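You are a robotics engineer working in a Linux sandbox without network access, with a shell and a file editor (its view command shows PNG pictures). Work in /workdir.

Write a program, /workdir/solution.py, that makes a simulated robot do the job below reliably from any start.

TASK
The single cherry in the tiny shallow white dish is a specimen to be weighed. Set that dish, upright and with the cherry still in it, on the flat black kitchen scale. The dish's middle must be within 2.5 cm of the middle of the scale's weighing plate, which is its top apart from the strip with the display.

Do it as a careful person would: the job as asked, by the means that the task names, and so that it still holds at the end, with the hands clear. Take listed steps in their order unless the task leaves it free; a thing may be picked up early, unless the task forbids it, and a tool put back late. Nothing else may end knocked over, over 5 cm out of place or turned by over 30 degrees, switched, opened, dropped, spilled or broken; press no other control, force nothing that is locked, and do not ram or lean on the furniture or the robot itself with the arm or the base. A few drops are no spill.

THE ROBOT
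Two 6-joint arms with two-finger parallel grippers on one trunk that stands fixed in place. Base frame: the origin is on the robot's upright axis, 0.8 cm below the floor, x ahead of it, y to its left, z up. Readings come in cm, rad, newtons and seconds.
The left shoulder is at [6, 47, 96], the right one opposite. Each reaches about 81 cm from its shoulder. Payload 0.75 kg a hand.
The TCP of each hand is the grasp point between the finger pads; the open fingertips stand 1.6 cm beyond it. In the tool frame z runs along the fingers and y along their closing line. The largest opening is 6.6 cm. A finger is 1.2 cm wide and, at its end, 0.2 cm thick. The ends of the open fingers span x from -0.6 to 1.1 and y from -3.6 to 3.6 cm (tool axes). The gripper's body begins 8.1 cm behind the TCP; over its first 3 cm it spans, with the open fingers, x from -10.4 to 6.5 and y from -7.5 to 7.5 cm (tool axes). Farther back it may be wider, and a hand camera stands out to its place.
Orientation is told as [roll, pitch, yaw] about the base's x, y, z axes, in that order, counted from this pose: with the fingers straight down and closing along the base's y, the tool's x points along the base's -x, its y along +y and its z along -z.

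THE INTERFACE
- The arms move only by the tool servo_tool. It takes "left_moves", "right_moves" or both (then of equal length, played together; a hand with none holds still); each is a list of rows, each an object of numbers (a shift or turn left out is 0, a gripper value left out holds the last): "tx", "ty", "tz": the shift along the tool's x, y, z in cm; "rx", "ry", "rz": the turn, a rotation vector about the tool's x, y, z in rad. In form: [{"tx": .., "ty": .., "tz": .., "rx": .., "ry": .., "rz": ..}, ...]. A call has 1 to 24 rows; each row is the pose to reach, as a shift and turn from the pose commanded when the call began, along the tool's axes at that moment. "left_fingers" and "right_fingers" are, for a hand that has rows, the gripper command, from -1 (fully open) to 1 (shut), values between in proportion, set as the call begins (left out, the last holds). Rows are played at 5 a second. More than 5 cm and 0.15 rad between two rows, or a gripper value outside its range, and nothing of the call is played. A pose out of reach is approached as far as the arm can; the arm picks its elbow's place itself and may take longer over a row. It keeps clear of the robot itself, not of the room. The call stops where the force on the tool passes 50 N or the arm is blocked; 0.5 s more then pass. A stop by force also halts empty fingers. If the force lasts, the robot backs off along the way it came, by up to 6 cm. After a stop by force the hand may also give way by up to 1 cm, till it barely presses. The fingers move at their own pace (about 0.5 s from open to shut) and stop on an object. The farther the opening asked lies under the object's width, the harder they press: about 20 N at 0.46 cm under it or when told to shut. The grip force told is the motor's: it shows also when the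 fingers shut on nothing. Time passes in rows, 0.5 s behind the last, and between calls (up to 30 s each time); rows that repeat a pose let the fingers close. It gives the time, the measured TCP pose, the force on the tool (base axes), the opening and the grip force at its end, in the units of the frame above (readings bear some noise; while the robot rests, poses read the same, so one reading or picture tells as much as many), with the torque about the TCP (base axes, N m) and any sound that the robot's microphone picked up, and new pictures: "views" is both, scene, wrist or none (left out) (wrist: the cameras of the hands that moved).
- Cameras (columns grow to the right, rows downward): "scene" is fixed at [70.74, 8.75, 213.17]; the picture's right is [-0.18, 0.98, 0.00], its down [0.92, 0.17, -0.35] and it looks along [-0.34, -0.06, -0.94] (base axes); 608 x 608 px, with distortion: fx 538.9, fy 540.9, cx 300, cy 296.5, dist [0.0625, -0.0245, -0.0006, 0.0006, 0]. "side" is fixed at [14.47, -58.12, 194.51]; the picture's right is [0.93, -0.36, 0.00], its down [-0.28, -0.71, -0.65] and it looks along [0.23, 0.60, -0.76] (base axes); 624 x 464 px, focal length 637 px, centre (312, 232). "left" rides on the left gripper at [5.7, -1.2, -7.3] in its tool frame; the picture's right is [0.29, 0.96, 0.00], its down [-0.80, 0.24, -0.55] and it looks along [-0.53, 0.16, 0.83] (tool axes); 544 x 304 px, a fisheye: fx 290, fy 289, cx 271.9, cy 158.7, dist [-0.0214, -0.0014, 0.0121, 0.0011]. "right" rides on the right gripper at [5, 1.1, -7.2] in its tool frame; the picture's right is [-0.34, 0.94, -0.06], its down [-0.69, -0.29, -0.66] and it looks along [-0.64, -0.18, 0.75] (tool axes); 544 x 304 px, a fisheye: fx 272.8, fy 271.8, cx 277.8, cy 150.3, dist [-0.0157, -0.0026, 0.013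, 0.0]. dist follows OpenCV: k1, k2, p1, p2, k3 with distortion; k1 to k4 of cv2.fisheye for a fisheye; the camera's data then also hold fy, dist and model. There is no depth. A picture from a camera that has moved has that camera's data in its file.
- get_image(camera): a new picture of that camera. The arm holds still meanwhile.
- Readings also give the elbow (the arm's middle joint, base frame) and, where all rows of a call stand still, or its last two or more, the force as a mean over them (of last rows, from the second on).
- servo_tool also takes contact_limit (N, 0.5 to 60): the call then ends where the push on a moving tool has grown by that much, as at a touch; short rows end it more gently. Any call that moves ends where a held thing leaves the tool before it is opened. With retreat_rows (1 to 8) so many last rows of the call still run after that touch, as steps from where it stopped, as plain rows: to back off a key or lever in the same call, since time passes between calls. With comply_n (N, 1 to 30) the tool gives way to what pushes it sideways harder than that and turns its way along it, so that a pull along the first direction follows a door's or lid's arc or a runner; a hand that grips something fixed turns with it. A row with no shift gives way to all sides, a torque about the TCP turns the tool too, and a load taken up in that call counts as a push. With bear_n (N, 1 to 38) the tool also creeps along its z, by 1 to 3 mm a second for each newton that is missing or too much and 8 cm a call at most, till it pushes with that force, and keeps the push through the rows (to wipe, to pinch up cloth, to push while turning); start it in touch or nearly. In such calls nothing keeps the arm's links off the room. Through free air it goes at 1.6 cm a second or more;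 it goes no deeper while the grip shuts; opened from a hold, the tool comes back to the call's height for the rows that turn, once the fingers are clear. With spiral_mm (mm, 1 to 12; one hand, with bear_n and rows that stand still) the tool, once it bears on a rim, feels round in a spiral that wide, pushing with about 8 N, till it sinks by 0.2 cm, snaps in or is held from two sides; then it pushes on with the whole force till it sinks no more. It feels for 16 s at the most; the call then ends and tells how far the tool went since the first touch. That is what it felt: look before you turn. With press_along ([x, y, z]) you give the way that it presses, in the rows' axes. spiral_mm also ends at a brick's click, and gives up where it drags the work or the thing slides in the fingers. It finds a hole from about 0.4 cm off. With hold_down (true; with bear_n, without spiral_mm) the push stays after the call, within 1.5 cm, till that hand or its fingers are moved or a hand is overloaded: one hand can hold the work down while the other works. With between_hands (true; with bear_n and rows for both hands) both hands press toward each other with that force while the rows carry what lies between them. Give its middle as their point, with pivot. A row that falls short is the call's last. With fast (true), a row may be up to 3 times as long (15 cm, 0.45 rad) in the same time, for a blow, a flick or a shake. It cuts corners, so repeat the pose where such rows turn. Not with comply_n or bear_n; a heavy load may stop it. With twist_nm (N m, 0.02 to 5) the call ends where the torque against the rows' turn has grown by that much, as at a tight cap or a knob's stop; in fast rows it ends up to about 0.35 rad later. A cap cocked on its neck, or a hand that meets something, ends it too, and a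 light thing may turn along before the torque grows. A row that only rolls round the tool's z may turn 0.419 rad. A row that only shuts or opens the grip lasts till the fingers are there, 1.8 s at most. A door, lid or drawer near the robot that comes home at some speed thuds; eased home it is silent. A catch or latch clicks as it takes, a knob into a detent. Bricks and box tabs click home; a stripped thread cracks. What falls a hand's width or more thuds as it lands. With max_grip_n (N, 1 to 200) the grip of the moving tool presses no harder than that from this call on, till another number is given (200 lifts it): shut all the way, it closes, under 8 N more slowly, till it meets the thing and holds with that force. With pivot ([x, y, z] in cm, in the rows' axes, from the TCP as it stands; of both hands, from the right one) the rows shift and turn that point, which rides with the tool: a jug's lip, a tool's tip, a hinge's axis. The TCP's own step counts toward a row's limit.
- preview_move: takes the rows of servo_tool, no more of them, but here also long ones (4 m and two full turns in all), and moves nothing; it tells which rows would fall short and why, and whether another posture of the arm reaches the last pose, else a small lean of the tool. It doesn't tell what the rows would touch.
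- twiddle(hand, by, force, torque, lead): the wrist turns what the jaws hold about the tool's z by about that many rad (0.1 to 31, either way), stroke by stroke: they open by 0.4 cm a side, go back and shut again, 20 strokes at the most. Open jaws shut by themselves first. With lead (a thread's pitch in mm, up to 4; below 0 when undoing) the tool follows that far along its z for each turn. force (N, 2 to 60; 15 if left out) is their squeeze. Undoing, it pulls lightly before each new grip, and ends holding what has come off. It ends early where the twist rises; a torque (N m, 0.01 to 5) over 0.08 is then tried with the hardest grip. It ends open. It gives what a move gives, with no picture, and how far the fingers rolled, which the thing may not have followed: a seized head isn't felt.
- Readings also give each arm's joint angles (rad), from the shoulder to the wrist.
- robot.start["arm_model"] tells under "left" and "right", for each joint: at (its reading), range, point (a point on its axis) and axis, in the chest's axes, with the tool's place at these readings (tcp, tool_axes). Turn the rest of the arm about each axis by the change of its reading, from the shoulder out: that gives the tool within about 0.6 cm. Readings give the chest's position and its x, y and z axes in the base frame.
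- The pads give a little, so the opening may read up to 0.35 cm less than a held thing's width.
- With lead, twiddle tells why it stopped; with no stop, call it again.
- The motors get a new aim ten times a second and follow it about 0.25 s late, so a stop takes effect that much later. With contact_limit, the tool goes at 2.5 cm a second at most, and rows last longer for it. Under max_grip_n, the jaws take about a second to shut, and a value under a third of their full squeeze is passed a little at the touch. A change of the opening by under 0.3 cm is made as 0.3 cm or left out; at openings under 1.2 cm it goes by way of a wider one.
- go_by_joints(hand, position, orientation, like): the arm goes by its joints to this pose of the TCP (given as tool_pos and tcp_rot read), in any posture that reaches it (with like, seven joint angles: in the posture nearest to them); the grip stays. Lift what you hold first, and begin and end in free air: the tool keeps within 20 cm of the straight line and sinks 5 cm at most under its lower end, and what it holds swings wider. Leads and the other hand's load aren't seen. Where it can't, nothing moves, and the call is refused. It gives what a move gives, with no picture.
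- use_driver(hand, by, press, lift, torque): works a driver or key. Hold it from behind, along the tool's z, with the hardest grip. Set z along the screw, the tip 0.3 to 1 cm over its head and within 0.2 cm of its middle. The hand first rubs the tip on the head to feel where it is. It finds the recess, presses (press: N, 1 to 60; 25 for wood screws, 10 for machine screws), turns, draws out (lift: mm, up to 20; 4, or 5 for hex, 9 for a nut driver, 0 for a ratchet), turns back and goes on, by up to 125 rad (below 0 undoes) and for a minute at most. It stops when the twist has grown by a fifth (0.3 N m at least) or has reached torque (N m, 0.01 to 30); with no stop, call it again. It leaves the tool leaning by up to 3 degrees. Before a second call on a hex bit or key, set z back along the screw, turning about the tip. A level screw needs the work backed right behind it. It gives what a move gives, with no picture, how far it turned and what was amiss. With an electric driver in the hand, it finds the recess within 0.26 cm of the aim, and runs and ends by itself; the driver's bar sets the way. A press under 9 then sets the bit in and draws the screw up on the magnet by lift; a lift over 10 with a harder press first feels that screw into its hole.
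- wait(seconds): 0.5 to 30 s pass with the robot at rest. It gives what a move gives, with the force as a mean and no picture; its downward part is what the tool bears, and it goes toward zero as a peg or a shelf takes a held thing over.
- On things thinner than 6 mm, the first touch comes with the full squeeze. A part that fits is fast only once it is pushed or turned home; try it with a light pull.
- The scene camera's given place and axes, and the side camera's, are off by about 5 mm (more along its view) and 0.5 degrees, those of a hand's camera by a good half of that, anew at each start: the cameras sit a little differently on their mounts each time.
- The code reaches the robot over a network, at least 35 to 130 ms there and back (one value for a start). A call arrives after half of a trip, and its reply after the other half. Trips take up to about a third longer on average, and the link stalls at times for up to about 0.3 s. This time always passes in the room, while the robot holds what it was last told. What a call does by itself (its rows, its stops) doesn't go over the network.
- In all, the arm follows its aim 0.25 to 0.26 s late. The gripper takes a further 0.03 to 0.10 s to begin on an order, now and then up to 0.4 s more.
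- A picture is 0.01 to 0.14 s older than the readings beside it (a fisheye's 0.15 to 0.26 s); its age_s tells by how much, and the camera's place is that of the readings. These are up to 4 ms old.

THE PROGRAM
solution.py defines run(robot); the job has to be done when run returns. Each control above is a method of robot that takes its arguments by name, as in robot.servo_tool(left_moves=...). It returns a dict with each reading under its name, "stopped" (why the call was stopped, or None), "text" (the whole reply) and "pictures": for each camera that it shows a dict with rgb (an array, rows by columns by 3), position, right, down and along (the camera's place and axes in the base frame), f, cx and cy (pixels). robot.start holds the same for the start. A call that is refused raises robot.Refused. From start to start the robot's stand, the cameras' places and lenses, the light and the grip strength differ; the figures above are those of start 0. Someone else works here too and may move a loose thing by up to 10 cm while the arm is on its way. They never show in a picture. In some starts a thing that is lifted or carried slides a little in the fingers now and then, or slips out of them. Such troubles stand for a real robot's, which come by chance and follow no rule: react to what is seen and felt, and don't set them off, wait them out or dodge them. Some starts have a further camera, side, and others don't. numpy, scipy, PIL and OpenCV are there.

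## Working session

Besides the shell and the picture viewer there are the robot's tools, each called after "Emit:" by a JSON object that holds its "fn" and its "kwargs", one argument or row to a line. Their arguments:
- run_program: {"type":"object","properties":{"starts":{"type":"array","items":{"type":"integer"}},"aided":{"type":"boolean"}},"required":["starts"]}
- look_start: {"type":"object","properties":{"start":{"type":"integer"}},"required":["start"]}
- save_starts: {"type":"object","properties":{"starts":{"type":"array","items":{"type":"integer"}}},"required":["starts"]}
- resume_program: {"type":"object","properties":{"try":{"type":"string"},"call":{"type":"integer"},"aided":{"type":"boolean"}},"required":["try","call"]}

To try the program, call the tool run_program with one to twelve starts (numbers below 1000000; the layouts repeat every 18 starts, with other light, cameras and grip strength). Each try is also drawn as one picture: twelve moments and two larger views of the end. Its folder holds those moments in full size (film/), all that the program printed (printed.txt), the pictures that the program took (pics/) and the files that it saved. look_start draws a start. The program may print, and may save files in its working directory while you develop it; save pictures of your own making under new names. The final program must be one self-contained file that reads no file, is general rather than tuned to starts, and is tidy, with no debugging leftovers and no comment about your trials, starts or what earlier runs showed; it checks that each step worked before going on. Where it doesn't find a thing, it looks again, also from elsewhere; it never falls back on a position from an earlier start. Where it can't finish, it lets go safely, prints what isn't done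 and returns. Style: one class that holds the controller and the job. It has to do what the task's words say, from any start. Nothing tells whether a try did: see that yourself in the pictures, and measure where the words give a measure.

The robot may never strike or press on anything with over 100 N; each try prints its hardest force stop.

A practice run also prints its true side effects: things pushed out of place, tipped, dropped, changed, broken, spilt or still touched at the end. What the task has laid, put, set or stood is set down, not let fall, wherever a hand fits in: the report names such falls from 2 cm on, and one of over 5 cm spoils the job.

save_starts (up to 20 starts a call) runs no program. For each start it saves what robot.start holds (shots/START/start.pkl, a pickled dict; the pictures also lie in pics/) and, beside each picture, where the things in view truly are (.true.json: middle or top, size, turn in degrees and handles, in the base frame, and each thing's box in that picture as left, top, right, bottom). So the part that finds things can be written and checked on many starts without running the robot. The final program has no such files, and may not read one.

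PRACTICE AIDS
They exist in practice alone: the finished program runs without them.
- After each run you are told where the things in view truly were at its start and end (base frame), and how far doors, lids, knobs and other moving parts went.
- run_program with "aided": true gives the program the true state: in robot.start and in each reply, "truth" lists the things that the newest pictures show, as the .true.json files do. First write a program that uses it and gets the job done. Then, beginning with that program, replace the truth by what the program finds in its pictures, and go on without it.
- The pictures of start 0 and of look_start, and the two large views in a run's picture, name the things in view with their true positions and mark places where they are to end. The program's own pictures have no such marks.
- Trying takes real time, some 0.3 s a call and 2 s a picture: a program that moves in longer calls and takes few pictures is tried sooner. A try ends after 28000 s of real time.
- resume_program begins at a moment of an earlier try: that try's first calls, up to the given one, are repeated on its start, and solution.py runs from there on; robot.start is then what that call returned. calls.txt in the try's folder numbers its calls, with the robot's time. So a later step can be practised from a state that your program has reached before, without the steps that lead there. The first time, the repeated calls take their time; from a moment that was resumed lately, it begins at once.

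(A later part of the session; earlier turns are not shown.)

Emit:
{"fn": "run_program", "kwargs": {
  "starts": [200,202,203,28190,58321,381204,450009,919191],
  "aided": true
}}

```text
start 200: the program ran to its end; ended at 114 s after 56 calls; force stops 0; side effects: none; picture: runs/025_start200/film.png
truly, at the start (base frame, cm): salt dish middle [53.3, 2.5, 103.5], turned 78.0 degrees; kitchen scale pan top [52.8, 19.3, 104.1], turned -134.0 degrees; kitchen scale tare button middle [41.2, 22.6, 104.3], slid to -0.0 (shut 0.0, open 0.2); postcard middle [55.9, 34.9, 102.3], turned -44.0 degrees; postcard middle [62.6, 40.4, 108.1], turned -44.0 degrees; postcard middle [63.4, 41.2, 108.1], turned -44.0 degrees; postcard middle [64.3, 42.1, 108.1], turned -44.0 degrees; postcard rack middle [63.5, 41.3, 106.3], turned -134.0 degrees; kitchen scale middle [51.5, 20.6, 103.2], turned -134.0 degrees; memo pencil middle [65.9, 57.9, 128.4], turned -162.0 degrees; seed booklet cover middle [70.5, 45.8, 108.8], turned to 0.0 degrees (shut 0.0, open 175.0); seed booklet middle [71.0, 45.5, 108.8], turned -134.0 degrees; receipt book cover middle [72.5, 43.9, 109.4], turned to -0.0 degrees (shut 0.0, open 175.0); receipt book middle [72.9, 43.6, 109.5], turned -134.0 degrees
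truly, at the end (base frame, cm): salt dish middle [53.1, 19.1, 105.3], turned 106.0 degrees; kitchen scale pan top [52.8, 19.3, 104.1], turned -134.0 degrees; kitchen scale tare button middle [41.2, 22.6, 104.3], slid to -0.0 (shut 0.0, open 0.2); kitchen scale middle [51.5, 20.6, 103.2], turned -134.0 degrees; cherry middle [53.4, 18.6, 105.7], turned -110.0 degrees; postcard middle [55.9, 34.9, 102.3], turned -44.0 degrees; postcard middle [62.6, 40.4, 108.1], turned -44.0 degrees
truly, parts that move: kitchen scale tare button slides from 0 (shut) to 2 (open) mm: -0 at the start, -0 to -0 on the way, -0 at the end; seed booklet cover turns from 0 (shut) to 175 (open) degrees: 0 at the start, 0 to 0 on the way, 0 at the end; receipt book cover turns from 0 (shut) to 175 (open) degrees: -0 at the start, -0 to -0 on the way, -0 at the end; sideboard cutlery drawer slides from 0 (shut) to 310 (open) mm: 0 at the start, 0 to 0 on the way, 0 at the end
Trouble in transfer: the arm was stopped (stopped in row 7 (left hand): the held thing left the tool; the commanded pose is now the measured one).
Done: the dish is 0.3 cm from the middle of the plate, with its cherry.

start 202: the program ran to its end; ended at 59 s after 29 calls; force stops 0; side effects: none; picture: runs/025_start202/film.png
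truly, at the start (base frame, cm): salt dish middle [55.9, 4.5, 104.2], turned 79.0 degrees; kitchen scale pan top [55.2, 21.1, 104.9], turned -133.0 degrees; kitchen scale tare button middle [43.6, 24.3, 105.0], slid to -0.0 (shut 0.0, open 0.2); postcard middle [58.2, 36.7, 103.1], turned -43.0 degrees; postcard middle [64.7, 42.2, 108.8], turned -43.0 degrees; kitchen scale middle [53.9, 22.4, 104.0], turned -133.0 degrees; postcard middle [65.6, 43.1, 108.8], turned -43.0 degrees; postcard middle [66.4, 44.0, 108.8], turned -43.0 degrees; postcard rack middle [65.6, 43.1, 107.0], turned -133.0 degrees; seed booklet cover middle [72.6, 47.7, 109.5], turned to 0.0 degrees (shut 0.0, open 175.0); seed booklet middle [73.0, 47.4, 109.5], turned -133.0 degrees; receipt book cover middle [74.6, 45.8, 110.1], turned to -0.0 degrees (shut 0.0, open 175.0)
truly, at the end (base frame, cm): salt dish middle [55.4, 21.2, 106.1], turned 104.0 degrees; kitchen scale pan top [55.2, 21.1, 104.9], turned -133.0 degrees; kitchen scale tare button middle [43.6, 24.3, 105.0], slid to -0.0 (shut 0.0, open 0.2); kitchen scale middle [53.9, 22.4, 104.0], turned -133.0 degrees; cherry middle [56.3, 20.4, 106.4], turned -98.0 degrees; postcard middle [58.2, 36.7, 103.1], turned -43.0 degrees
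truly, parts that move: kitchen scale tare button slides from 0 (shut) to 2 (open) mm: -0 at the start, -0 to -0 on the way, -0 at the end; seed booklet cover turns from 0 (shut) to 175 (open) degrees: 0 at the start, 0 to 0 on the way, 0 at the end; receipt book cover turns from 0 (shut) to 175 (open) degrees: -0 at the start, -0 to -0 on the way, -0 at the end
Done: the dish is 0.2 cm from the middle of the plate, with its cherry.

start 203: the program ran to its end; ended at 68 s after 34 calls; force stops 0; side effects: none; picture: runs/025_start203/film.png
truly, at the start (base frame, cm): salt dish middle [46.4, 66.0, 107.0], turned 119.0 degrees; kitchen scale pan top [34.8, 78.5, 107.7], turned -93.0 degrees; kitchen scale tare button middle [23.6, 73.2, 107.8], slid to -0.0 (shut 0.0, open 0.2); kitchen scale middle [32.9, 78.6, 106.7], turned -93.0 degrees; postcard middle [26.7, 92.5, 105.8], turned -3.0 degrees; postcard middle [28.2, 101.1, 111.7], turned -3.0 degrees; cherry middle [46.4, 66.0, 107.3], turned -93.0 degrees; postcard middle [28.2, 102.4, 111.7], turned -3.0 degrees; postcard rack middle [28.2, 102.4, 109.8], turned -93.0 degrees; postcard middle [28.3, 103.7, 111.7], turned -3.0 degrees; strawberry middle [54.9, 78.5, 108.2], turned 134.0 degrees; seed booklet middle [31.1, 110.7, 112.4], turned -93.0 degrees; receipt book cover middle [33.4, 110.5, 113.0], turned to -0.0 degrees (shut 0.0, open 175.0); strawberry middle [56.7, 76.6, 107.8], turned -15.0 degrees; strawberry middle [56.2, 80.6, 107.7], turned 4.0 degrees; receipt book middle [33.9, 110.6, 113.1], turned -93.0 degrees
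truly, at the end (base frame, cm): salt dish middle [35.0, 78.6, 108.9], turned 130.0 degrees; kitchen scale pan top [34.8, 78.5, 107.7], turned -93.0 degrees; kitchen scale tare button middle [23.6, 73.2, 107.8], slid to -0.0 (shut 0.0, open 0.2); cherry middle [34.4, 78.6, 109.2], turned -74.0 degrees; kitchen scale middle [32.9, 78.6, 106.7], turned -93.0 degrees; strawberry middle [54.9, 78.5, 108.2], turned 134.0 degrees; postcard middle [26.7, 92.5, 105.8], turned -3.0 degrees; strawberry middle [56.7, 76.6, 107.8], turned -15.0 degrees; strawberry middle [58.9, 75.1, 108.5], turned 72.0 degrees; strawberry middle [56.2, 80.6, 107.7], turned 4.0 degrees; strawberry middle [64.4, 63.9, 109.1], turned 151.0 degrees; dessert bowl middle [58.4, 78.8, 108.9], turned 142.0 degrees; strawberry middle [58.4, 78.6, 107.7], turned 69.0 degrees; strawberry middle [64.9, 66.2, 107.8], turned -121.0 degrees; strawberry middle [60.6, 77.0, 107.9], turned 162.0 degrees; strawberry middle [58.1, 82.6, 108.5], turned -150.0 degrees
truly, parts that move: kitchen scale tare button slides from 0 (shut) to 2 (open) mm: -0 at the start, -0 to -0 on the way, -0 at the end; receipt book cover turns from 0 (shut) to 175 (open) degrees: -0 at the start, -0 to -0 on the way, -0 at the end
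Done: the dish is 0.2 cm from the middle of the plate, with its cherry.

start 28190: the program ran to its end; ended at 130 s after 57 calls; force stops 0; side effects: none; picture: runs/025_start28190/film.png
truly, at the start (base frame, cm): salt dish middle [53.3, 2.5, 103.5], turned 78.0 degrees; kitchen scale pan top [52.8, 19.3, 104.1], turned -134.0 degrees; kitchen scale tare button middle [41.2, 22.6, 104.3], slid to -0.0 (shut 0.0, open 0.2); postcard middle [55.9, 34.9, 102.3], turned -44.0 degrees; postcard middle [62.6, 40.4, 108.1], turned -44.0 degrees; postcard middle [63.4, 41.2, 108.1], turned -44.0 degrees; postcard middle [64.3, 42.1, 108.1], turned -44.0 degrees; postcard rack middle [63.5, 41.3, 106.3], turned -134.0 degrees; kitchen scale middle [51.5, 20.6, 103.2], turned -134.0 degrees; memo pencil middle [65.9, 57.9, 128.4], turned -162.0 degrees; seed booklet cover middle [70.5, 45.8, 108.8], turned to 0.0 degrees (shut 0.0, open 175.0); seed booklet middle [71.0, 45.5, 108.8], turned -134.0 degrees; receipt book cover middle [72.5, 43.9, 109.4], turned to -0.0 degrees (shut 0.0, open 175.0); pencil string middle [65.9, 57.9, 137.4]; receipt book middle [72.9, 43.6, 109.5], turned -134.0 degrees
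truly, at the end (base frame, cm): salt dish middle [53.1, 19.3, 105.3], turned 33.0 degrees; kitchen scale pan top [52.8, 19.4, 104.1], turned -134.0 degrees; kitchen scale tare button middle [41.1, 22.8, 104.3], slid to -0.0 (shut 0.0, open 0.2); postcard middle [55.9, 34.9, 102.3], turned -44.0 degrees; kitchen scale middle [51.4, 20.7, 103.2], turned -134.0 degrees; postcard middle [62.6, 40.4, 108.1], turned -44.0 degrees; cherry middle [54.0, 18.5, 105.7], turned -109.0 degrees; postcard middle [63.4, 41.2, 108.1], turned -44.0 degrees; postcard middle [64.3, 42.1, 108.1], turned -44.0 degrees; postcard rack middle [63.5, 41.3, 106.3], turned -134.0 degrees; memo pencil middle [65.9, 58.0, 128.4], turned -134.0 degrees
truly, parts that move: kitchen scale tare button slides from 0 (shut) to 2 (open) mm: -0 at the start, -0 to -0 on the way, -0 at the end; seed booklet cover turns from 0 (shut) to 175 (open) degrees: 0 at the start, 0 to 0 on the way, 0 at the end; receipt book cover turns from 0 (shut) to 175 (open) degrees: -0 at the start, -0 to -0 on the way, -0 at the end; stamp book cover turns from 0 (shut) to 175 (open) degrees: 0 at the start, 0 to 0 on the way, 0 at the end
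Trouble in transfer: the arm was stopped (stopped in row 8 (left hand): the held thing left the tool; the commanded pose is now the measured one).
Done: the dish is 0.3 cm from the middle of the plate, with its cherry.

start 58321: the program ran to its end; ended at 62 s after 32 calls; force stops 0; side effects: none; picture: runs/025_start58321/film.png
truly, at the start (base frame, cm): salt dish middle [53.3, 63.2, 103.1], turned 125.0 degrees; kitchen scale pan top [40.6, 74.2, 103.8], turned -87.0 degrees; kitchen scale tare button middle [30.3, 67.9, 103.9], slid to -0.0 (shut 0.0, open 0.2); postcard middle [31.3, 87.0, 102.0], turned 3.0 degrees; kitchen scale middle [38.8, 74.1, 102.9], turned -87.0 degrees; postcard middle [31.8, 95.6, 107.8], turned 3.0 degrees; postcard middle [31.8, 96.8, 107.8], turned 3.0 degrees; postcard middle [31.7, 98.0, 107.8], turned 3.0 degrees; postcard rack middle [31.8, 96.8, 105.9], turned -87.0 degrees; memo pencil middle [21.2, 109.9, 128.0], turned -42.0 degrees; seed booklet cover middle [33.2, 105.1, 108.4], turned to 0.0 degrees (shut 0.0, open 175.0); seed booklet middle [33.7, 105.2, 108.5], turned -87.0 degrees; receipt book cover middle [35.9, 105.2, 109.1], turned to -0.0 degrees (shut 0.0, open 175.0); receipt book middle [36.5, 105.3, 109.1], turned -87.0 degrees; stamp book cover middle [38.6, 105.4, 109.7], turned to 0.0 degrees (shut 0.0, open 175.0); stamp book middle [39.1, 105.5, 109.7], turned -87.0 degrees
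truly, at the end (base frame, cm): salt dish middle [40.8, 75.1, 105.0], turned 139.0 degrees; kitchen scale pan top [40.6, 74.2, 103.8], turned -87.0 degrees; kitchen scale tare button middle [30.3, 67.9, 103.9], slid to -0.0 (shut 0.0, open 0.2); cherry middle [39.6, 74.2, 105.3], turned -68.0 degrees; kitchen scale middle [38.8, 74.1, 102.9], turned -87.0 degrees; postcard middle [31.3, 87.0, 102.0], turned 3.0 degrees; postcard middle [31.8, 95.6, 107.8], turned 3.0 degrees; strawberry middle [59.5, 76.9, 104.4], turned 135.0 degrees; postcard middle [31.8, 96.8, 107.8], turned 3.0 degrees; strawberry middle [61.3, 75.0, 103.9], turned -14.0 degrees; postcard middle [31.7, 98.0, 107.8], turned 3.0 degrees; strawberry middle [63.4, 73.7, 104.7], turned 73.0 degrees; postcard rack middle [31.8, 96.8, 105.9], turned -87.0 degrees
truly, parts that move: kitchen scale tare button slides from 0 (shut) to 2 (open) mm: -0 at the start, -0 to -0 on the way, -0 at the end; seed booklet cover turns from 0 (shut) to 175 (open) degrees: 0 at the start, 0 to 0 on the way, 0 at the end; receipt book cover turns from 0 (shut) to 175 (open) degrees: -0 at the start, -0 to -0 on the way, -0 at the end; stamp book cover turns from 0 (shut) to 175 (open) degrees: 0 at the start, 0 to 0 on the way, 0 at the end
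Done: the dish is 0.7 cm from the middle of the plate, with its cherry.

start 381204: the program ran to its end; ended at 61 s after 30 calls; force stops 0; side effects: none; picture: runs/025_start381204/film.png
truly, at the start (base frame, cm): salt dish middle [41.9, -13.9, 108.2], turned 32.0 degrees; kitchen scale pan top [53.9, -1.5, 108.9], turned -180.0 degrees; strawberry middle [40.2, -37.5, 110.2], turned 13.0 degrees; strawberry middle [42.7, -37.8, 108.9], turned -77.0 degrees; strawberry middle [40.3, -34.8, 109.1], turned 13.0 degrees; dessert bowl middle [42.9, -35.2, 110.1], turned 123.0 degrees; strawberry middle [45.1, -37.8, 109.9], turned -123.0 degrees; strawberry middle [43.1, -35.3, 109.7], turned 102.0 degrees; strawberry middle [40.7, -32.2, 110.3], turned 64.0 degrees; strawberry middle [45.5, -35.5, 108.9], turned -77.0 degrees; strawberry middle [43.0, -32.6, 109.0], turned 152.0 degrees; strawberry middle [45.6, -33.0, 109.8], turned 106.0 degrees; russet apple middle [53.4, -54.3, 110.4], turned 160.0 degrees; half baguette middle [55.6, -48.7, 121.1]; glass fruit bowl middle [57.8, -54.3, 112.9], turned 59.0 degrees; strawberry middle [53.2, -30.2, 109.8], turned -3.0 degrees
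truly, at the end (base frame, cm): salt dish middle [53.9, -1.3, 110.1], turned 46.0 degrees; kitchen scale pan top [53.9, -1.5, 108.9], turned -180.0 degrees; strawberry middle [40.7, -32.2, 110.3], turned 64.0 degrees; strawberry middle [40.3, -34.8, 109.1], turned 13.0 degrees; strawberry middle [40.2, -37.5, 110.2], turned 13.0 degrees; dessert bowl middle [42.9, -35.2, 110.1], turned 123.0 degrees; strawberry middle [43.0, -32.6, 109.0], turned 152.0 degrees; strawberry middle [43.1, -35.3, 109.7], turned 102.0 degrees; strawberry middle [42.7, -37.8, 108.9], turned -77.0 degrees; strawberry middle [45.6, -33.0, 109.8], turned 106.0 degrees; strawberry middle [45.1, -37.8, 109.9], turned -123.0 degrees; strawberry middle [45.5, -35.5, 108.9], turned -77.0 degrees; strawberry middle [53.2, -30.2, 109.8], turned -3.0 degrees; strawberry middle [54.1, -27.8, 109.0], turned -90.0 degrees; strawberry middle [55.5, -31.5, 109.1], turned 87.0 degrees; strawberry middle [55.4, -25.5, 109.5], turned 59.0 degrees
truly, parts that move: kitchen scale tare button slides from 0 (shut) to 2 (open) mm: -0 at the start, -0 to -0 on the way, -0 at the end; sideboard cutlery drawer slides from 0 (shut) to 318 (open) mm: 0 at the start, 0 to 0 on the way, 0 at the end
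Done: the dish is 0.2 cm from the middle of the plate, with its cherry.

start 450009: the program ran to its end; ended at 72 s after 34 calls; force stops 0; side effects: none; picture: runs/025_start450009/film.png
truly, at the start (base frame, cm): salt dish middle [52.8, 45.7, 94.1], turned 123.0 degrees; kitchen scale pan top [41.8, 56.1, 94.7], turned -89.0 degrees; kitchen scale tare button middle [32.3, 50.8, 94.8], slid to -0.0 (shut 0.0, open 0.2); kitchen scale middle [40.1, 56.1, 93.9], turned -89.0 degrees; cherry middle [52.8, 45.7, 94.4], turned -89.0 degrees; postcard middle [33.9, 68.0, 93.1], turned 1.0 degrees; postcard middle [34.7, 75.7, 98.3], turned 1.0 degrees; strawberry middle [60.4, 57.3, 95.2], turned 140.0 degrees; postcard middle [34.7, 76.8, 98.3], turned 1.0 degrees; strawberry middle [62.2, 55.8, 94.8], turned -10.0 degrees; postcard middle [34.6, 77.9, 98.3], turned 1.0 degrees; strawberry middle [61.4, 59.3, 94.7], turned 9.0 degrees; strawberry middle [64.2, 54.7, 95.5], turned 78.0 degrees; postcard rack middle [34.7, 76.8, 96.6], turned -89.0 degrees; dessert bowl middle [63.5, 57.9, 95.8], turned 147.0 degrees; strawberry middle [63.5, 57.7, 94.7], turned 75.0 degrees
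truly, at the end (base frame, cm): salt dish middle [42.0, 56.1, 95.8], turned 137.0 degrees; kitchen scale pan top [41.8, 56.1, 94.7], turned -89.0 degrees; cherry middle [41.7, 56.5, 96.1], turned -74.0 degrees; kitchen scale middle [40.1, 56.1, 93.9], turned -89.0 degrees; postcard middle [33.9, 68.0, 93.1], turned 1.0 degrees; postcard middle [34.7, 75.7, 98.3], turned 1.0 degrees; postcard middle [34.7, 76.8, 98.3], turned 1.0 degrees; postcard middle [34.6, 77.9, 98.3], turned 1.0 degrees; postcard rack middle [34.7, 76.8, 96.6], turned -89.0 degrees; strawberry middle [60.4, 57.3, 95.2], turned 140.0 degrees
truly, parts that move: kitchen scale tare button slides from 0 (shut) to 2 (open) mm: -0 at the start, -0 to -0 on the way, -0 at the end; seed booklet cover turns from 0 (shut) to 175 (open) degrees: 0 at the start, 0 to 0 on the way, 0 at the end; sideboard cutlery drawer slides from 0 (shut) to 278 (open) mm: 26 at the start, 26 to 26 on the way, 26 at the end
Done: the dish is 0.3 cm from the middle of the plate, with its cherry.

start 919191: the program ran to its end; ended at 59 s after 32 calls; force stops 0; side effects: none; picture: runs/025_start919191/film.png
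truly, at the start (base frame, cm): salt dish middle [55.7, 42.7, 103.7], turned 121.0 degrees; kitchen scale pan top [44.0, 54.6, 104.4], turned -91.0 degrees; kitchen scale tare button middle [33.2, 49.2, 104.5], slid to -0.0 (shut 0.0, open 0.2); kitchen scale middle [42.1, 54.6, 103.4], turned -91.0 degrees; cherry middle [55.7, 42.7, 104.0], turned -91.0 degrees; postcard middle [35.7, 68.1, 102.5], turned -1.0 degrees
truly, at the end (base frame, cm): salt dish middle [43.8, 54.8, 105.5], turned 137.0 degrees; kitchen scale pan top [44.0, 54.6, 104.4], turned -91.0 degrees; kitchen scale tare button middle [33.2, 49.2, 104.5], slid to -0.0 (shut 0.0, open 0.2); cherry middle [43.4, 54.3, 105.9], turned -59.0 degrees; kitchen scale middle [42.1, 54.6, 103.4], turned -91.0 degrees; postcard middle [35.7, 68.1, 102.5], turned -1.0 degrees; postcard middle [36.9, 76.6, 108.3], turned -1.0 degrees; postcard middle [36.9, 77.8, 108.3], turned -1.0 degrees; postcard middle [36.9, 79.1, 108.3], turned -1.0 degrees; postcard rack middle [36.9, 77.9, 106.5], turned -91.0 degrees
truly, parts that move: kitchen scale tare button slides from 0 (shut) to 2 (open) mm: -0 at the start, -0 to -0 on the way, -0 at the end; sideboard cutlery drawer slides from 0 (shut) to 308 (open) mm: 0 at the start, 0 to 0 on the way, 0 at the end
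Done: the dish is 0.2 cm from the middle of the plate, with its cherry.
```

```bash
cd /workdir && cp final_v14.py solution.py
```

```text
(no output)
```

Emit:
{"fn": "run_program", "kwargs": {
  "starts": [200,202,203,28190,58321,381204,450009,919191],
  "aided": true
}}

```text
start 200: the program ran to its end; ended at 63 s after 32 calls; force stops 0; side effects: none; picture: runs/026_start200/film.png
truly, at the start (base frame, cm): salt dish middle [53.3, 2.5, 103.5], turned 78.0 degrees; kitchen scale pan top [52.8, 19.3, 104.1], turned -134.0 degrees; kitchen scale tare button middle [41.2, 22.6, 104.3], slid to -0.0 (shut 0.0, open 0.2); postcard middle [55.9, 34.9, 102.3], turned -44.0 degrees; postcard middle [62.6, 40.4, 108.1], turned -44.0 degrees; postcard middle [63.4, 41.2, 108.1], turned -44.0 degrees; postcard middle [64.3, 42.1, 108.1], turned -44.0 degrees; postcard rack middle [63.5, 41.3, 106.3], turned -134.0 degrees; kitchen scale middle [51.5, 20.6, 103.2], turned -134.0 degrees; memo pencil middle [65.9, 57.9, 128.4], turned -162.0 degrees; seed booklet cover middle [70.5, 45.8, 108.8], turned to 0.0 degrees (shut 0.0, open 175.0); seed booklet middle [71.0, 45.5, 108.8], turned -134.0 degrees; receipt book cover middle [72.5, 43.9, 109.4], turned to -0.0 degrees (shut 0.0, open 175.0); receipt book middle [72.9, 43.6, 109.5], turned -134.0 degrees
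truly, at the end (base frame, cm): salt dish middle [53.1, 19.4, 105.3], turned 99.0 degrees; kitchen scale pan top [52.8, 19.3, 104.1], turned -134.0 degrees; kitchen scale tare button middle [41.2, 22.6, 104.3], slid to -0.0 (shut 0.0, open 0.2); kitchen scale middle [51.5, 20.6, 103.2], turned -134.0 degrees; cherry middle [54.1, 20.5, 105.7], turned -112.0 degrees; postcard middle [55.9, 34.9, 102.3], turned -44.0 degrees; postcard middle [62.6, 40.4, 108.1], turned -44.0 degrees
truly, parts that move: kitchen scale tare button slides from 0 (shut) to 2 (open) mm: -0 at the start, -0 to -0 on the way, -0 at the end; seed booklet cover turns from 0 (shut) to 175 (open) degrees: 0 at the start, 0 to 0 on the way, 0 at the end; receipt book cover turns from 0 (shut) to 175 (open) degrees: -0 at the start, -0 to -0 on the way, -0 at the end; sideboard cutlery drawer slides from 0 (shut) to 310 (open) mm: 0 at the start, 0 to 0 on the way, 0 at the end
Done: the dish is 0.3 cm from the middle of the plate, with its cherry.

start 202: the program ran to its end; ended at 58 s after 30 calls; force stops 0; side effects: none; picture: runs/026_start202/film.png
truly, at the start (base frame, cm): salt dish middle [55.9, 4.5, 104.2], turned 79.0 degrees; kitchen scale pan top [55.2, 21.1, 104.9], turned -133.0 degrees; kitchen scale tare button middle [43.6, 24.3, 105.0], slid to -0.0 (shut 0.0, open 0.2); postcard middle [58.2, 36.7, 103.1], turned -43.0 degrees; postcard middle [64.7, 42.2, 108.8], turned -43.0 degrees; kitchen scale middle [53.9, 22.4, 104.0], turned -133.0 degrees; postcard middle [65.6, 43.1, 108.8], turned -43.0 degrees; postcard middle [66.4, 44.0, 108.8], turned -43.0 degrees; postcard rack middle [65.6, 43.1, 107.0], turned -133.0 degrees; seed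 booklet cover middle [72.6, 47.7, 109.5], turned to 0.0 degrees (shut 0.0, open 175.0); seed booklet middle [73.0, 47.4, 109.5], turned -133.0 degrees; receipt book cover middle [74.6, 45.8, 110.1], turned to -0.0 degrees (shut 0.0, open 175.0)
truly, at the end (base frame, cm): salt dish middle [55.3, 21.2, 106.1], turned 102.0 degrees; kitchen scale pan top [55.2, 21.2, 104.9], turned -133.0 degrees; kitchen scale tare button middle [43.6, 24.4, 105.0], slid to -0.0 (shut 0.0, open 0.2); kitchen scale middle [53.9, 22.4, 104.0], turned -133.0 degrees; cherry middle [55.1, 21.3, 106.4], turned -102.0 degrees; postcard middle [58.2, 36.7, 103.1], turned -43.0 degrees
truly, parts that move: kitchen scale tare button slides from 0 (shut) to 2 (open) mm: -0 at the start, -0 to -0 on the way, -0 at the end; seed booklet cover turns from 0 (shut) to 175 (open) degrees: 0 at the start, 0 to 0 on the way, 0 at the end; receipt book cover turns from 0 (shut) to 175 (open) degrees: -0 at the start, -0 to -0 on the way, -0 at the end; sideboard cutlery drawer slides from 0 (shut) to 308 (open) mm: 0 at the start, 0 to 0 on the way, 0 at the end
Done: the dish is 0.1 cm from the middle of the plate, with its cherry.

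start 203: the program ran to its end; ended at 66 s after 34 calls; force stops 0; side effects: none; picture: runs/026_start203/film.png
truly, at the start (base frame, cm): salt dish middle [46.4, 66.0, 107.0], turned 119.0 degrees; kitchen scale pan top [34.8, 78.5, 107.7], turned -93.0 degrees; kitchen scale tare button middle [23.6, 73.2, 107.8], slid to -0.0 (shut 0.0, open 0.2); kitchen scale middle [32.9, 78.6, 106.7], turned -93.0 degrees; postcard middle [26.7, 92.5, 105.8], turned -3.0 degrees; postcard middle [28.2, 101.1, 111.7], turned -3.0 degrees; cherry middle [46.4, 66.0, 107.3], turned -93.0 degrees; postcard middle [28.2, 102.4, 111.7], turned -3.0 degrees; postcard rack middle [28.2, 102.4, 109.8], turned -93.0 degrees; postcard middle [28.3, 103.7, 111.7], turned -3.0 degrees; strawberry middle [54.9, 78.5, 108.2], turned 134.0 degrees; seed booklet middle [31.1, 110.7, 112.4], turned -93.0 degrees; receipt book cover middle [33.4, 110.5, 113.0], turned to -0.0 degrees (shut 0.0, open 175.0); strawberry middle [56.7, 76.6, 107.8], turned -15.0 degrees; strawberry middle [56.2, 80.6, 107.7], turned 4.0 degrees; receipt book middle [33.9, 110.6, 113.1], turned -93.0 degrees
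truly, at the end (base frame, cm): salt dish middle [35.0, 78.4, 108.9], turned 129.0 degrees; kitchen scale pan top [34.8, 78.5, 107.7], turned -93.0 degrees; cherry middle [34.6, 77.8, 109.2], turned -75.0 degrees; kitchen scale middle [32.9, 78.6, 106.7], turned -93.0 degrees; strawberry middle [54.9, 78.5, 108.2], turned 134.0 degrees; postcard middle [26.7, 92.5, 105.8], turned -3.0 degrees; strawberry middle [56.7, 76.6, 107.8], turned -15.0 degrees; strawberry middle [58.9, 75.1, 108.5], turned 72.0 degrees; strawberry middle [56.2, 80.6, 107.7], turned 4.0 degrees; strawberry middle [64.4, 63.9, 109.1], turned 151.0 degrees; dessert bowl middle [58.4, 78.8, 108.9], turned 142.0 degrees; strawberry middle [58.4, 78.6, 107.7], turned 69.0 degrees; strawberry middle [60.6, 77.0, 107.9], turned 162.0 degrees; strawberry middle [64.9, 66.2, 107.8], turned -121.0 degrees; strawberry middle [58.1, 82.6, 108.5], turned -150.0 degrees; strawberry middle [65.4, 68.7, 108.6], turned -166.0 degrees
truly, parts that move: kitchen scale tare button slides from 0 (shut) to 2 (open) mm: -0 at the start, -0 to -0 on the way, -0 at the end; receipt book cover turns from 0 (shut) to 175 (open) degrees: -0 at the start, -0 to -0 on the way, -0 at the end
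Done: the dish is 0.4 cm from the middle of the plate, with its cherry.

start 28190: the program ran to its end; ended at 71 s after 34 calls; force stops 0; side effects: none; picture: runs/026_start28190/film.png
truly, at the start (base frame, cm): salt dish middle [53.3, 2.5, 103.5], turned 78.0 degrees; kitchen scale pan top [52.8, 19.3, 104.1], turned -134.0 degrees; kitchen scale tare button middle [41.2, 22.6, 104.3], slid to -0.0 (shut 0.0, open 0.2); postcard middle [55.9, 34.9, 102.3], turned -44.0 degrees; postcard middle [62.6, 40.4, 108.1], turned -44.0 degrees; postcard middle [63.4, 41.2, 108.1], turned -44.0 degrees; postcard middle [64.3, 42.1, 108.1], turned -44.0 degrees; postcard rack middle [63.5, 41.3, 106.3], turned -134.0 degrees; kitchen scale middle [51.5, 20.6, 103.2], turned -134.0 degrees; memo pencil middle [65.9, 57.9, 128.4], turned -162.0 degrees; seed booklet cover middle [70.5, 45.8, 108.8], turned to 0.0 degrees (shut 0.0, open 175.0); seed booklet middle [71.0, 45.5, 108.8], turned -134.0 degrees; receipt book cover middle [72.5, 43.9, 109.4], turned to -0.0 degrees (shut 0.0, open 175.0); pencil string middle [65.9, 57.9, 137.4]; receipt book middle [72.9, 43.6, 109.5], turned -134.0 degrees
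truly, at the end (base frame, cm): salt dish middle [52.9, 19.0, 105.3], turned 99.0 degrees; kitchen scale pan top [52.8, 19.3, 104.1], turned -134.0 degrees; kitchen scale tare button middle [41.2, 22.6, 104.3], slid to -0.0 (shut 0.0, open 0.2); kitchen scale middle [51.5, 20.6, 103.2], turned -134.0 degrees; cherry middle [53.0, 19.4, 105.7], turned -111.0 degrees; postcard middle [55.9, 34.9, 102.3], turned -44.0 degrees; postcard middle [62.6, 40.4, 108.1], turned -44.0 degrees
truly, parts that move: kitchen scale tare button slides from 0 (shut) to 2 (open) mm: -0 at the start, -0 to -0 on the way, -0 at the end; seed booklet cover turns from 0 (shut) to 175 (open) degrees: 0 at the start, 0 to 0 on the way, 0 at the end; receipt book cover turns from 0 (shut) to 175 (open) degrees: -0 at the start, -0 to -0 on the way, -0 at the end; sideboard cutlery drawer slides from 0 (shut) to 310 (open) mm: 0 at the start, 0 to 0 on the way, 0 at the end
Done: the dish is 0.3 cm from the middle of the plate, with its cherry.

start 58321: the program ran to its end; ended at 105 s after 52 calls; force stops 0; side effects: none; picture: runs/026_start58321/film.png
truly, at the start (base frame, cm): salt dish middle [53.3, 63.2, 103.1], turned 125.0 degrees; kitchen scale pan top [40.6, 74.2, 103.8], turned -87.0 degrees; kitchen scale tare button middle [30.3, 67.9, 103.9], slid to -0.0 (shut 0.0, open 0.2); postcard middle [31.3, 87.0, 102.0], turned 3.0 degrees; kitchen scale middle [38.8, 74.1, 102.9], turned -87.0 degrees; postcard middle [31.8, 95.6, 107.8], turned 3.0 degrees; postcard middle [31.8, 96.8, 107.8], turned 3.0 degrees; postcard middle [31.7, 98.0, 107.8], turned 3.0 degrees; postcard rack middle [31.8, 96.8, 105.9], turned -87.0 degrees; memo pencil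 middle [21.2, 109.9, 128.0], turned -42.0 degrees; seed booklet cover middle [33.2, 105.1, 108.4], turned to 0.0 degrees (shut 0.0, open 175.0); seed booklet middle [33.7, 105.2, 108.5], turned -87.0 degrees; receipt book cover middle [35.9, 105.2, 109.1], turned to -0.0 degrees (shut 0.0, open 175.0); receipt book middle [36.5, 105.3, 109.1], turned -87.0 degrees; stamp book cover middle [38.6, 105.4, 109.7], turned to 0.0 degrees (shut 0.0, open 175.0); stamp book middle [39.1, 105.5, 109.7], turned -87.0 degrees
truly, at the end (base frame, cm): salt dish middle [40.4, 75.0, 105.0], turned 117.0 degrees; kitchen scale pan top [40.6, 74.2, 103.8], turned -87.0 degrees; kitchen scale tare button middle [30.3, 67.9, 103.9], slid to -0.0 (shut 0.0, open 0.2); kitchen scale middle [38.8, 74.1, 102.9], turned -87.0 degrees; cherry middle [39.9, 75.9, 105.3], turned -112.0 degrees; postcard middle [31.3, 87.0, 102.0], turned 3.0 degrees; postcard middle [31.8, 95.6, 107.8], turned 3.0 degrees; strawberry middle [59.5, 76.9, 104.4], turned 135.0 degrees; postcard middle [31.8, 96.8, 107.8], turned 3.0 degrees; strawberry middle [61.3, 75.0, 103.9], turned -14.0 degrees; postcard middle [31.7, 98.0, 107.8], turned 3.0 degrees; postcard rack middle [31.8, 96.8, 105.9], turned -87.0 degrees; strawberry middle [63.4, 73.7, 104.7], turned 73.0 degrees
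truly, parts that move: kitchen scale tare button slides from 0 (shut) to 2 (open) mm: -0 at the start, -0 to -0 on the way, -0 at the end; seed booklet cover turns from 0 (shut) to 175 (open) degrees: 0 at the start, 0 to 0 on the way, 0 at the end; receipt book cover turns from 0 (shut) to 175 (open) degrees: -0 at the start, -0 to -0 on the way, -0 at the end; stamp book cover turns from 0 (shut) to 175 (open) degrees: 0 at the start, 0 to 0 on the way, 0 at the end
Trouble in transfer: the arm was stopped (stopped in row 7 (left hand): the held thing left the tool; the commanded pose is now the measured one).
Done: the dish is 0.6 cm from the middle of the plate, with its cherry.

start 381204: the program ran to its end; ended at 143 s after 69 calls; force stops 0; side effects: none; picture: runs/026_start381204/film.png
truly, at the start (base frame, cm): salt dish middle [41.9, -13.9, 108.2], turned 32.0 degrees; kitchen scale pan top [53.9, -1.5, 108.9], turned -180.0 degrees; strawberry middle [40.2, -37.5, 110.2], turned 13.0 degrees; strawberry middle [42.7, -37.8, 108.9], turned -77.0 degrees; strawberry middle [40.3, -34.8, 109.1], turned 13.0 degrees; dessert bowl middle [42.9, -35.2, 110.1], turned 123.0 degrees; strawberry middle [45.1, -37.8, 109.9], turned -123.0 degrees; strawberry middle [43.1, -35.3, 109.7], turned 102.0 degrees; strawberry middle [40.7, -32.2, 110.3], turned 64.0 degrees; strawberry middle [45.5, -35.5, 108.9], turned -77.0 degrees; strawberry middle [43.0, -32.6, 109.0], turned 152.0 degrees; strawberry middle [45.6, -33.0, 109.8], turned 106.0 degrees; russet apple middle [53.4, -54.3, 110.4], turned 160.0 degrees; half baguette middle [55.6, -48.7, 121.1]; glass fruit bowl middle [57.8, -54.3, 112.9], turned 59.0 degrees; strawberry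 middle [53.2, -30.2, 109.8], turned -3.0 degrees
truly, at the end (base frame, cm): salt dish middle [54.0, -1.4, 110.1], turned 106.0 degrees; kitchen scale pan top [53.9, -1.5, 108.9], turned -180.0 degrees; strawberry middle [40.7, -32.2, 110.3], turned 64.0 degrees; strawberry middle [40.3, -34.8, 109.1], turned 13.0 degrees; strawberry middle [40.2, -37.5, 110.2], turned 13.0 degrees; dessert bowl middle [42.9, -35.2, 110.1], turned 123.0 degrees; strawberry middle [43.0, -32.6, 109.0], turned 152.0 degrees; strawberry middle [43.1, -35.3, 109.7], turned 102.0 degrees; strawberry middle [42.7, -37.8, 108.9], turned -77.0 degrees; strawberry middle [45.6, -33.0, 109.8], turned 106.0 degrees; strawberry middle [45.1, -37.8, 109.9], turned -123.0 degrees; strawberry middle [45.5, -35.5, 108.9], turned -77.0 degrees; strawberry middle [53.2, -30.2, 109.8], turned -3.0 degrees; strawberry middle [54.1, -27.8, 109.0], turned -90.0 degrees; strawberry middle [55.5, -31.5, 109.1], turned 87.0 degrees; strawberry middle [55.4, -25.5, 109.5], turned 59.0 degrees
truly, parts that move: kitchen scale tare button slides from 0 (shut) to 2 (open) mm: -0 at the start, -0 to -0 on the way, -0 at the end; sideboard cutlery drawer slides from 0 (shut) to 318 (open) mm: 0 at the start, 0 to 0 on the way, 0 at the end
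Trouble in transfer: the arm was stopped (stopped in row 11 (right hand): the held thing left the tool; the commanded pose is now the measured one).
Trouble in transfer: the arm was stopped (stopped in row 7 (right hand): the held thing left the tool; the commanded pose is now the measured one).
Done: the dish is 0.1 cm from the middle of the plate, with its cherry.

start 450009: the program ran to its end; ended at 70 s after 33 calls; force stops 0; side effects: none; picture: runs/026_start450009/film.png
truly, at the start (base frame, cm): salt dish middle [52.8, 45.7, 94.1], turned 123.0 degrees; kitchen scale pan top [41.8, 56.1, 94.7], turned -89.0 degrees; kitchen scale tare button middle [32.3, 50.8, 94.8], slid to -0.0 (shut 0.0, open 0.2); kitchen scale middle [40.1, 56.1, 93.9], turned -89.0 degrees; cherry middle [52.8, 45.7, 94.4], turned -89.0 degrees; postcard middle [33.9, 68.0, 93.1], turned 1.0 degrees; postcard middle [34.7, 75.7, 98.3], turned 1.0 degrees; strawberry middle [60.4, 57.3, 95.2], turned 140.0 degrees; postcard middle [34.7, 76.8, 98.3], turned 1.0 degrees; strawberry middle [62.2, 55.8, 94.8], turned -10.0 degrees; postcard middle [34.6, 77.9, 98.3], turned 1.0 degrees; strawberry middle [61.4, 59.3, 94.7], turned 9.0 degrees; strawberry middle [64.2, 54.7, 95.5], turned 78.0 degrees; postcard rack middle [34.7, 76.8, 96.6], turned -89.0 degrees; dessert bowl middle [63.5, 57.9, 95.8], turned 147.0 degrees; strawberry middle [63.5, 57.7, 94.7], turned 75.0 degrees
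truly, at the end (base frame, cm): salt dish middle [41.8, 56.1, 95.8], turned 135.0 degrees; kitchen scale pan top [41.8, 56.1, 94.7], turned -89.0 degrees; cherry middle [41.5, 56.5, 96.1], turned -75.0 degrees; kitchen scale middle [40.1, 56.1, 93.9], turned -89.0 degrees; postcard middle [33.9, 68.0, 93.1], turned 1.0 degrees; postcard middle [34.7, 75.7, 98.3], turned 1.0 degrees; postcard middle [34.7, 76.8, 98.3], turned 1.0 degrees; postcard middle [34.6, 77.9, 98.3], turned 1.0 degrees; postcard rack middle [34.7, 76.8, 96.6], turned -89.0 degrees; strawberry middle [60.4, 57.3, 95.2], turned 140.0 degrees
truly, parts that move: kitchen scale tare button slides from 0 (shut) to 2 (open) mm: -0 at the start, -0 to -0 on the way, -0 at the end; seed booklet cover turns from 0 (shut) to 175 (open) degrees: 0 at the start, 0 to 0 on the way, 0 at the end; sideboard cutlery drawer slides from 0 (shut) to 278 (open) mm: 26 at the start, 26 to 26 on the way, 26 at the end
Done: the dish is 0.2 cm from the middle of the plate, with its cherry.

start 919191: the program ran to its end; ended at 60 s after 32 calls; force stops 0; side effects: none; picture: runs/026_start919191/film.png
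truly, at the start (base frame, cm): salt dish middle [55.7, 42.7, 103.7], turned 121.0 degrees; kitchen scale pan top [44.0, 54.6, 104.4], turned -91.0 degrees; kitchen scale tare button middle [33.2, 49.2, 104.5], slid to -0.0 (shut 0.0, open 0.2); kitchen scale middle [42.1, 54.6, 103.4], turned -91.0 degrees; cherry middle [55.7, 42.7, 104.0], turned -91.0 degrees; postcard middle [35.7, 68.1, 102.5], turned -1.0 degrees
truly, at the end (base frame, cm): salt dish middle [44.0, 54.5, 105.5], turned 140.0 degrees; kitchen scale pan top [44.0, 54.6, 104.4], turned -91.0 degrees; kitchen scale tare button middle [33.2, 49.2, 104.5], slid to -0.0 (shut 0.0, open 0.2); cherry middle [42.9, 54.7, 105.9], turned -73.0 degrees; kitchen scale middle [42.1, 54.6, 103.4], turned -91.0 degrees; postcard middle [35.7, 68.1, 102.5], turned -1.0 degrees; postcard middle [36.9, 76.6, 108.3], turned -1.0 degrees; postcard middle [36.9, 77.8, 108.3], turned -1.0 degrees; postcard middle [36.9, 79.1, 108.3], turned -1.0 degrees; postcard rack middle [36.9, 77.9, 106.5], turned -91.0 degrees
truly, parts that move: kitchen scale tare button slides from 0 (shut) to 2 (open) mm: -0 at the start, -0 to -0 on the way, -0 at the end; sideboard cutlery drawer slides from 0 (shut) to 308 (open) mm: 0 at the start, 0 to 0 on the way, 0 at the end
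Done: the dish is 0.3 cm from the middle of the plate, with its cherry.
```

```bash
cd /workdir && cmp solution.py runs/024_start919191/solution.py && cmp solution.py runs/023_start212/solution.py && echo same && python3 -m py_compile solution.py && grep -n "^import\|^from\|^class\|print(" solution.py; grep -c "truth\|open(" solution.py
```

```text
same
9:import itertools
10:from types import SimpleNamespace as Record
12:import cv2
13:import numpy as np
14:from scipy.optimize import least_squares, minimize
15:from scipy.spatial.transform import Rotation
543:class Weighing:
952:            print(f"Trouble in {step.__name__}: {trouble}.")
976:    print(Weighing(robot).work())
0
```

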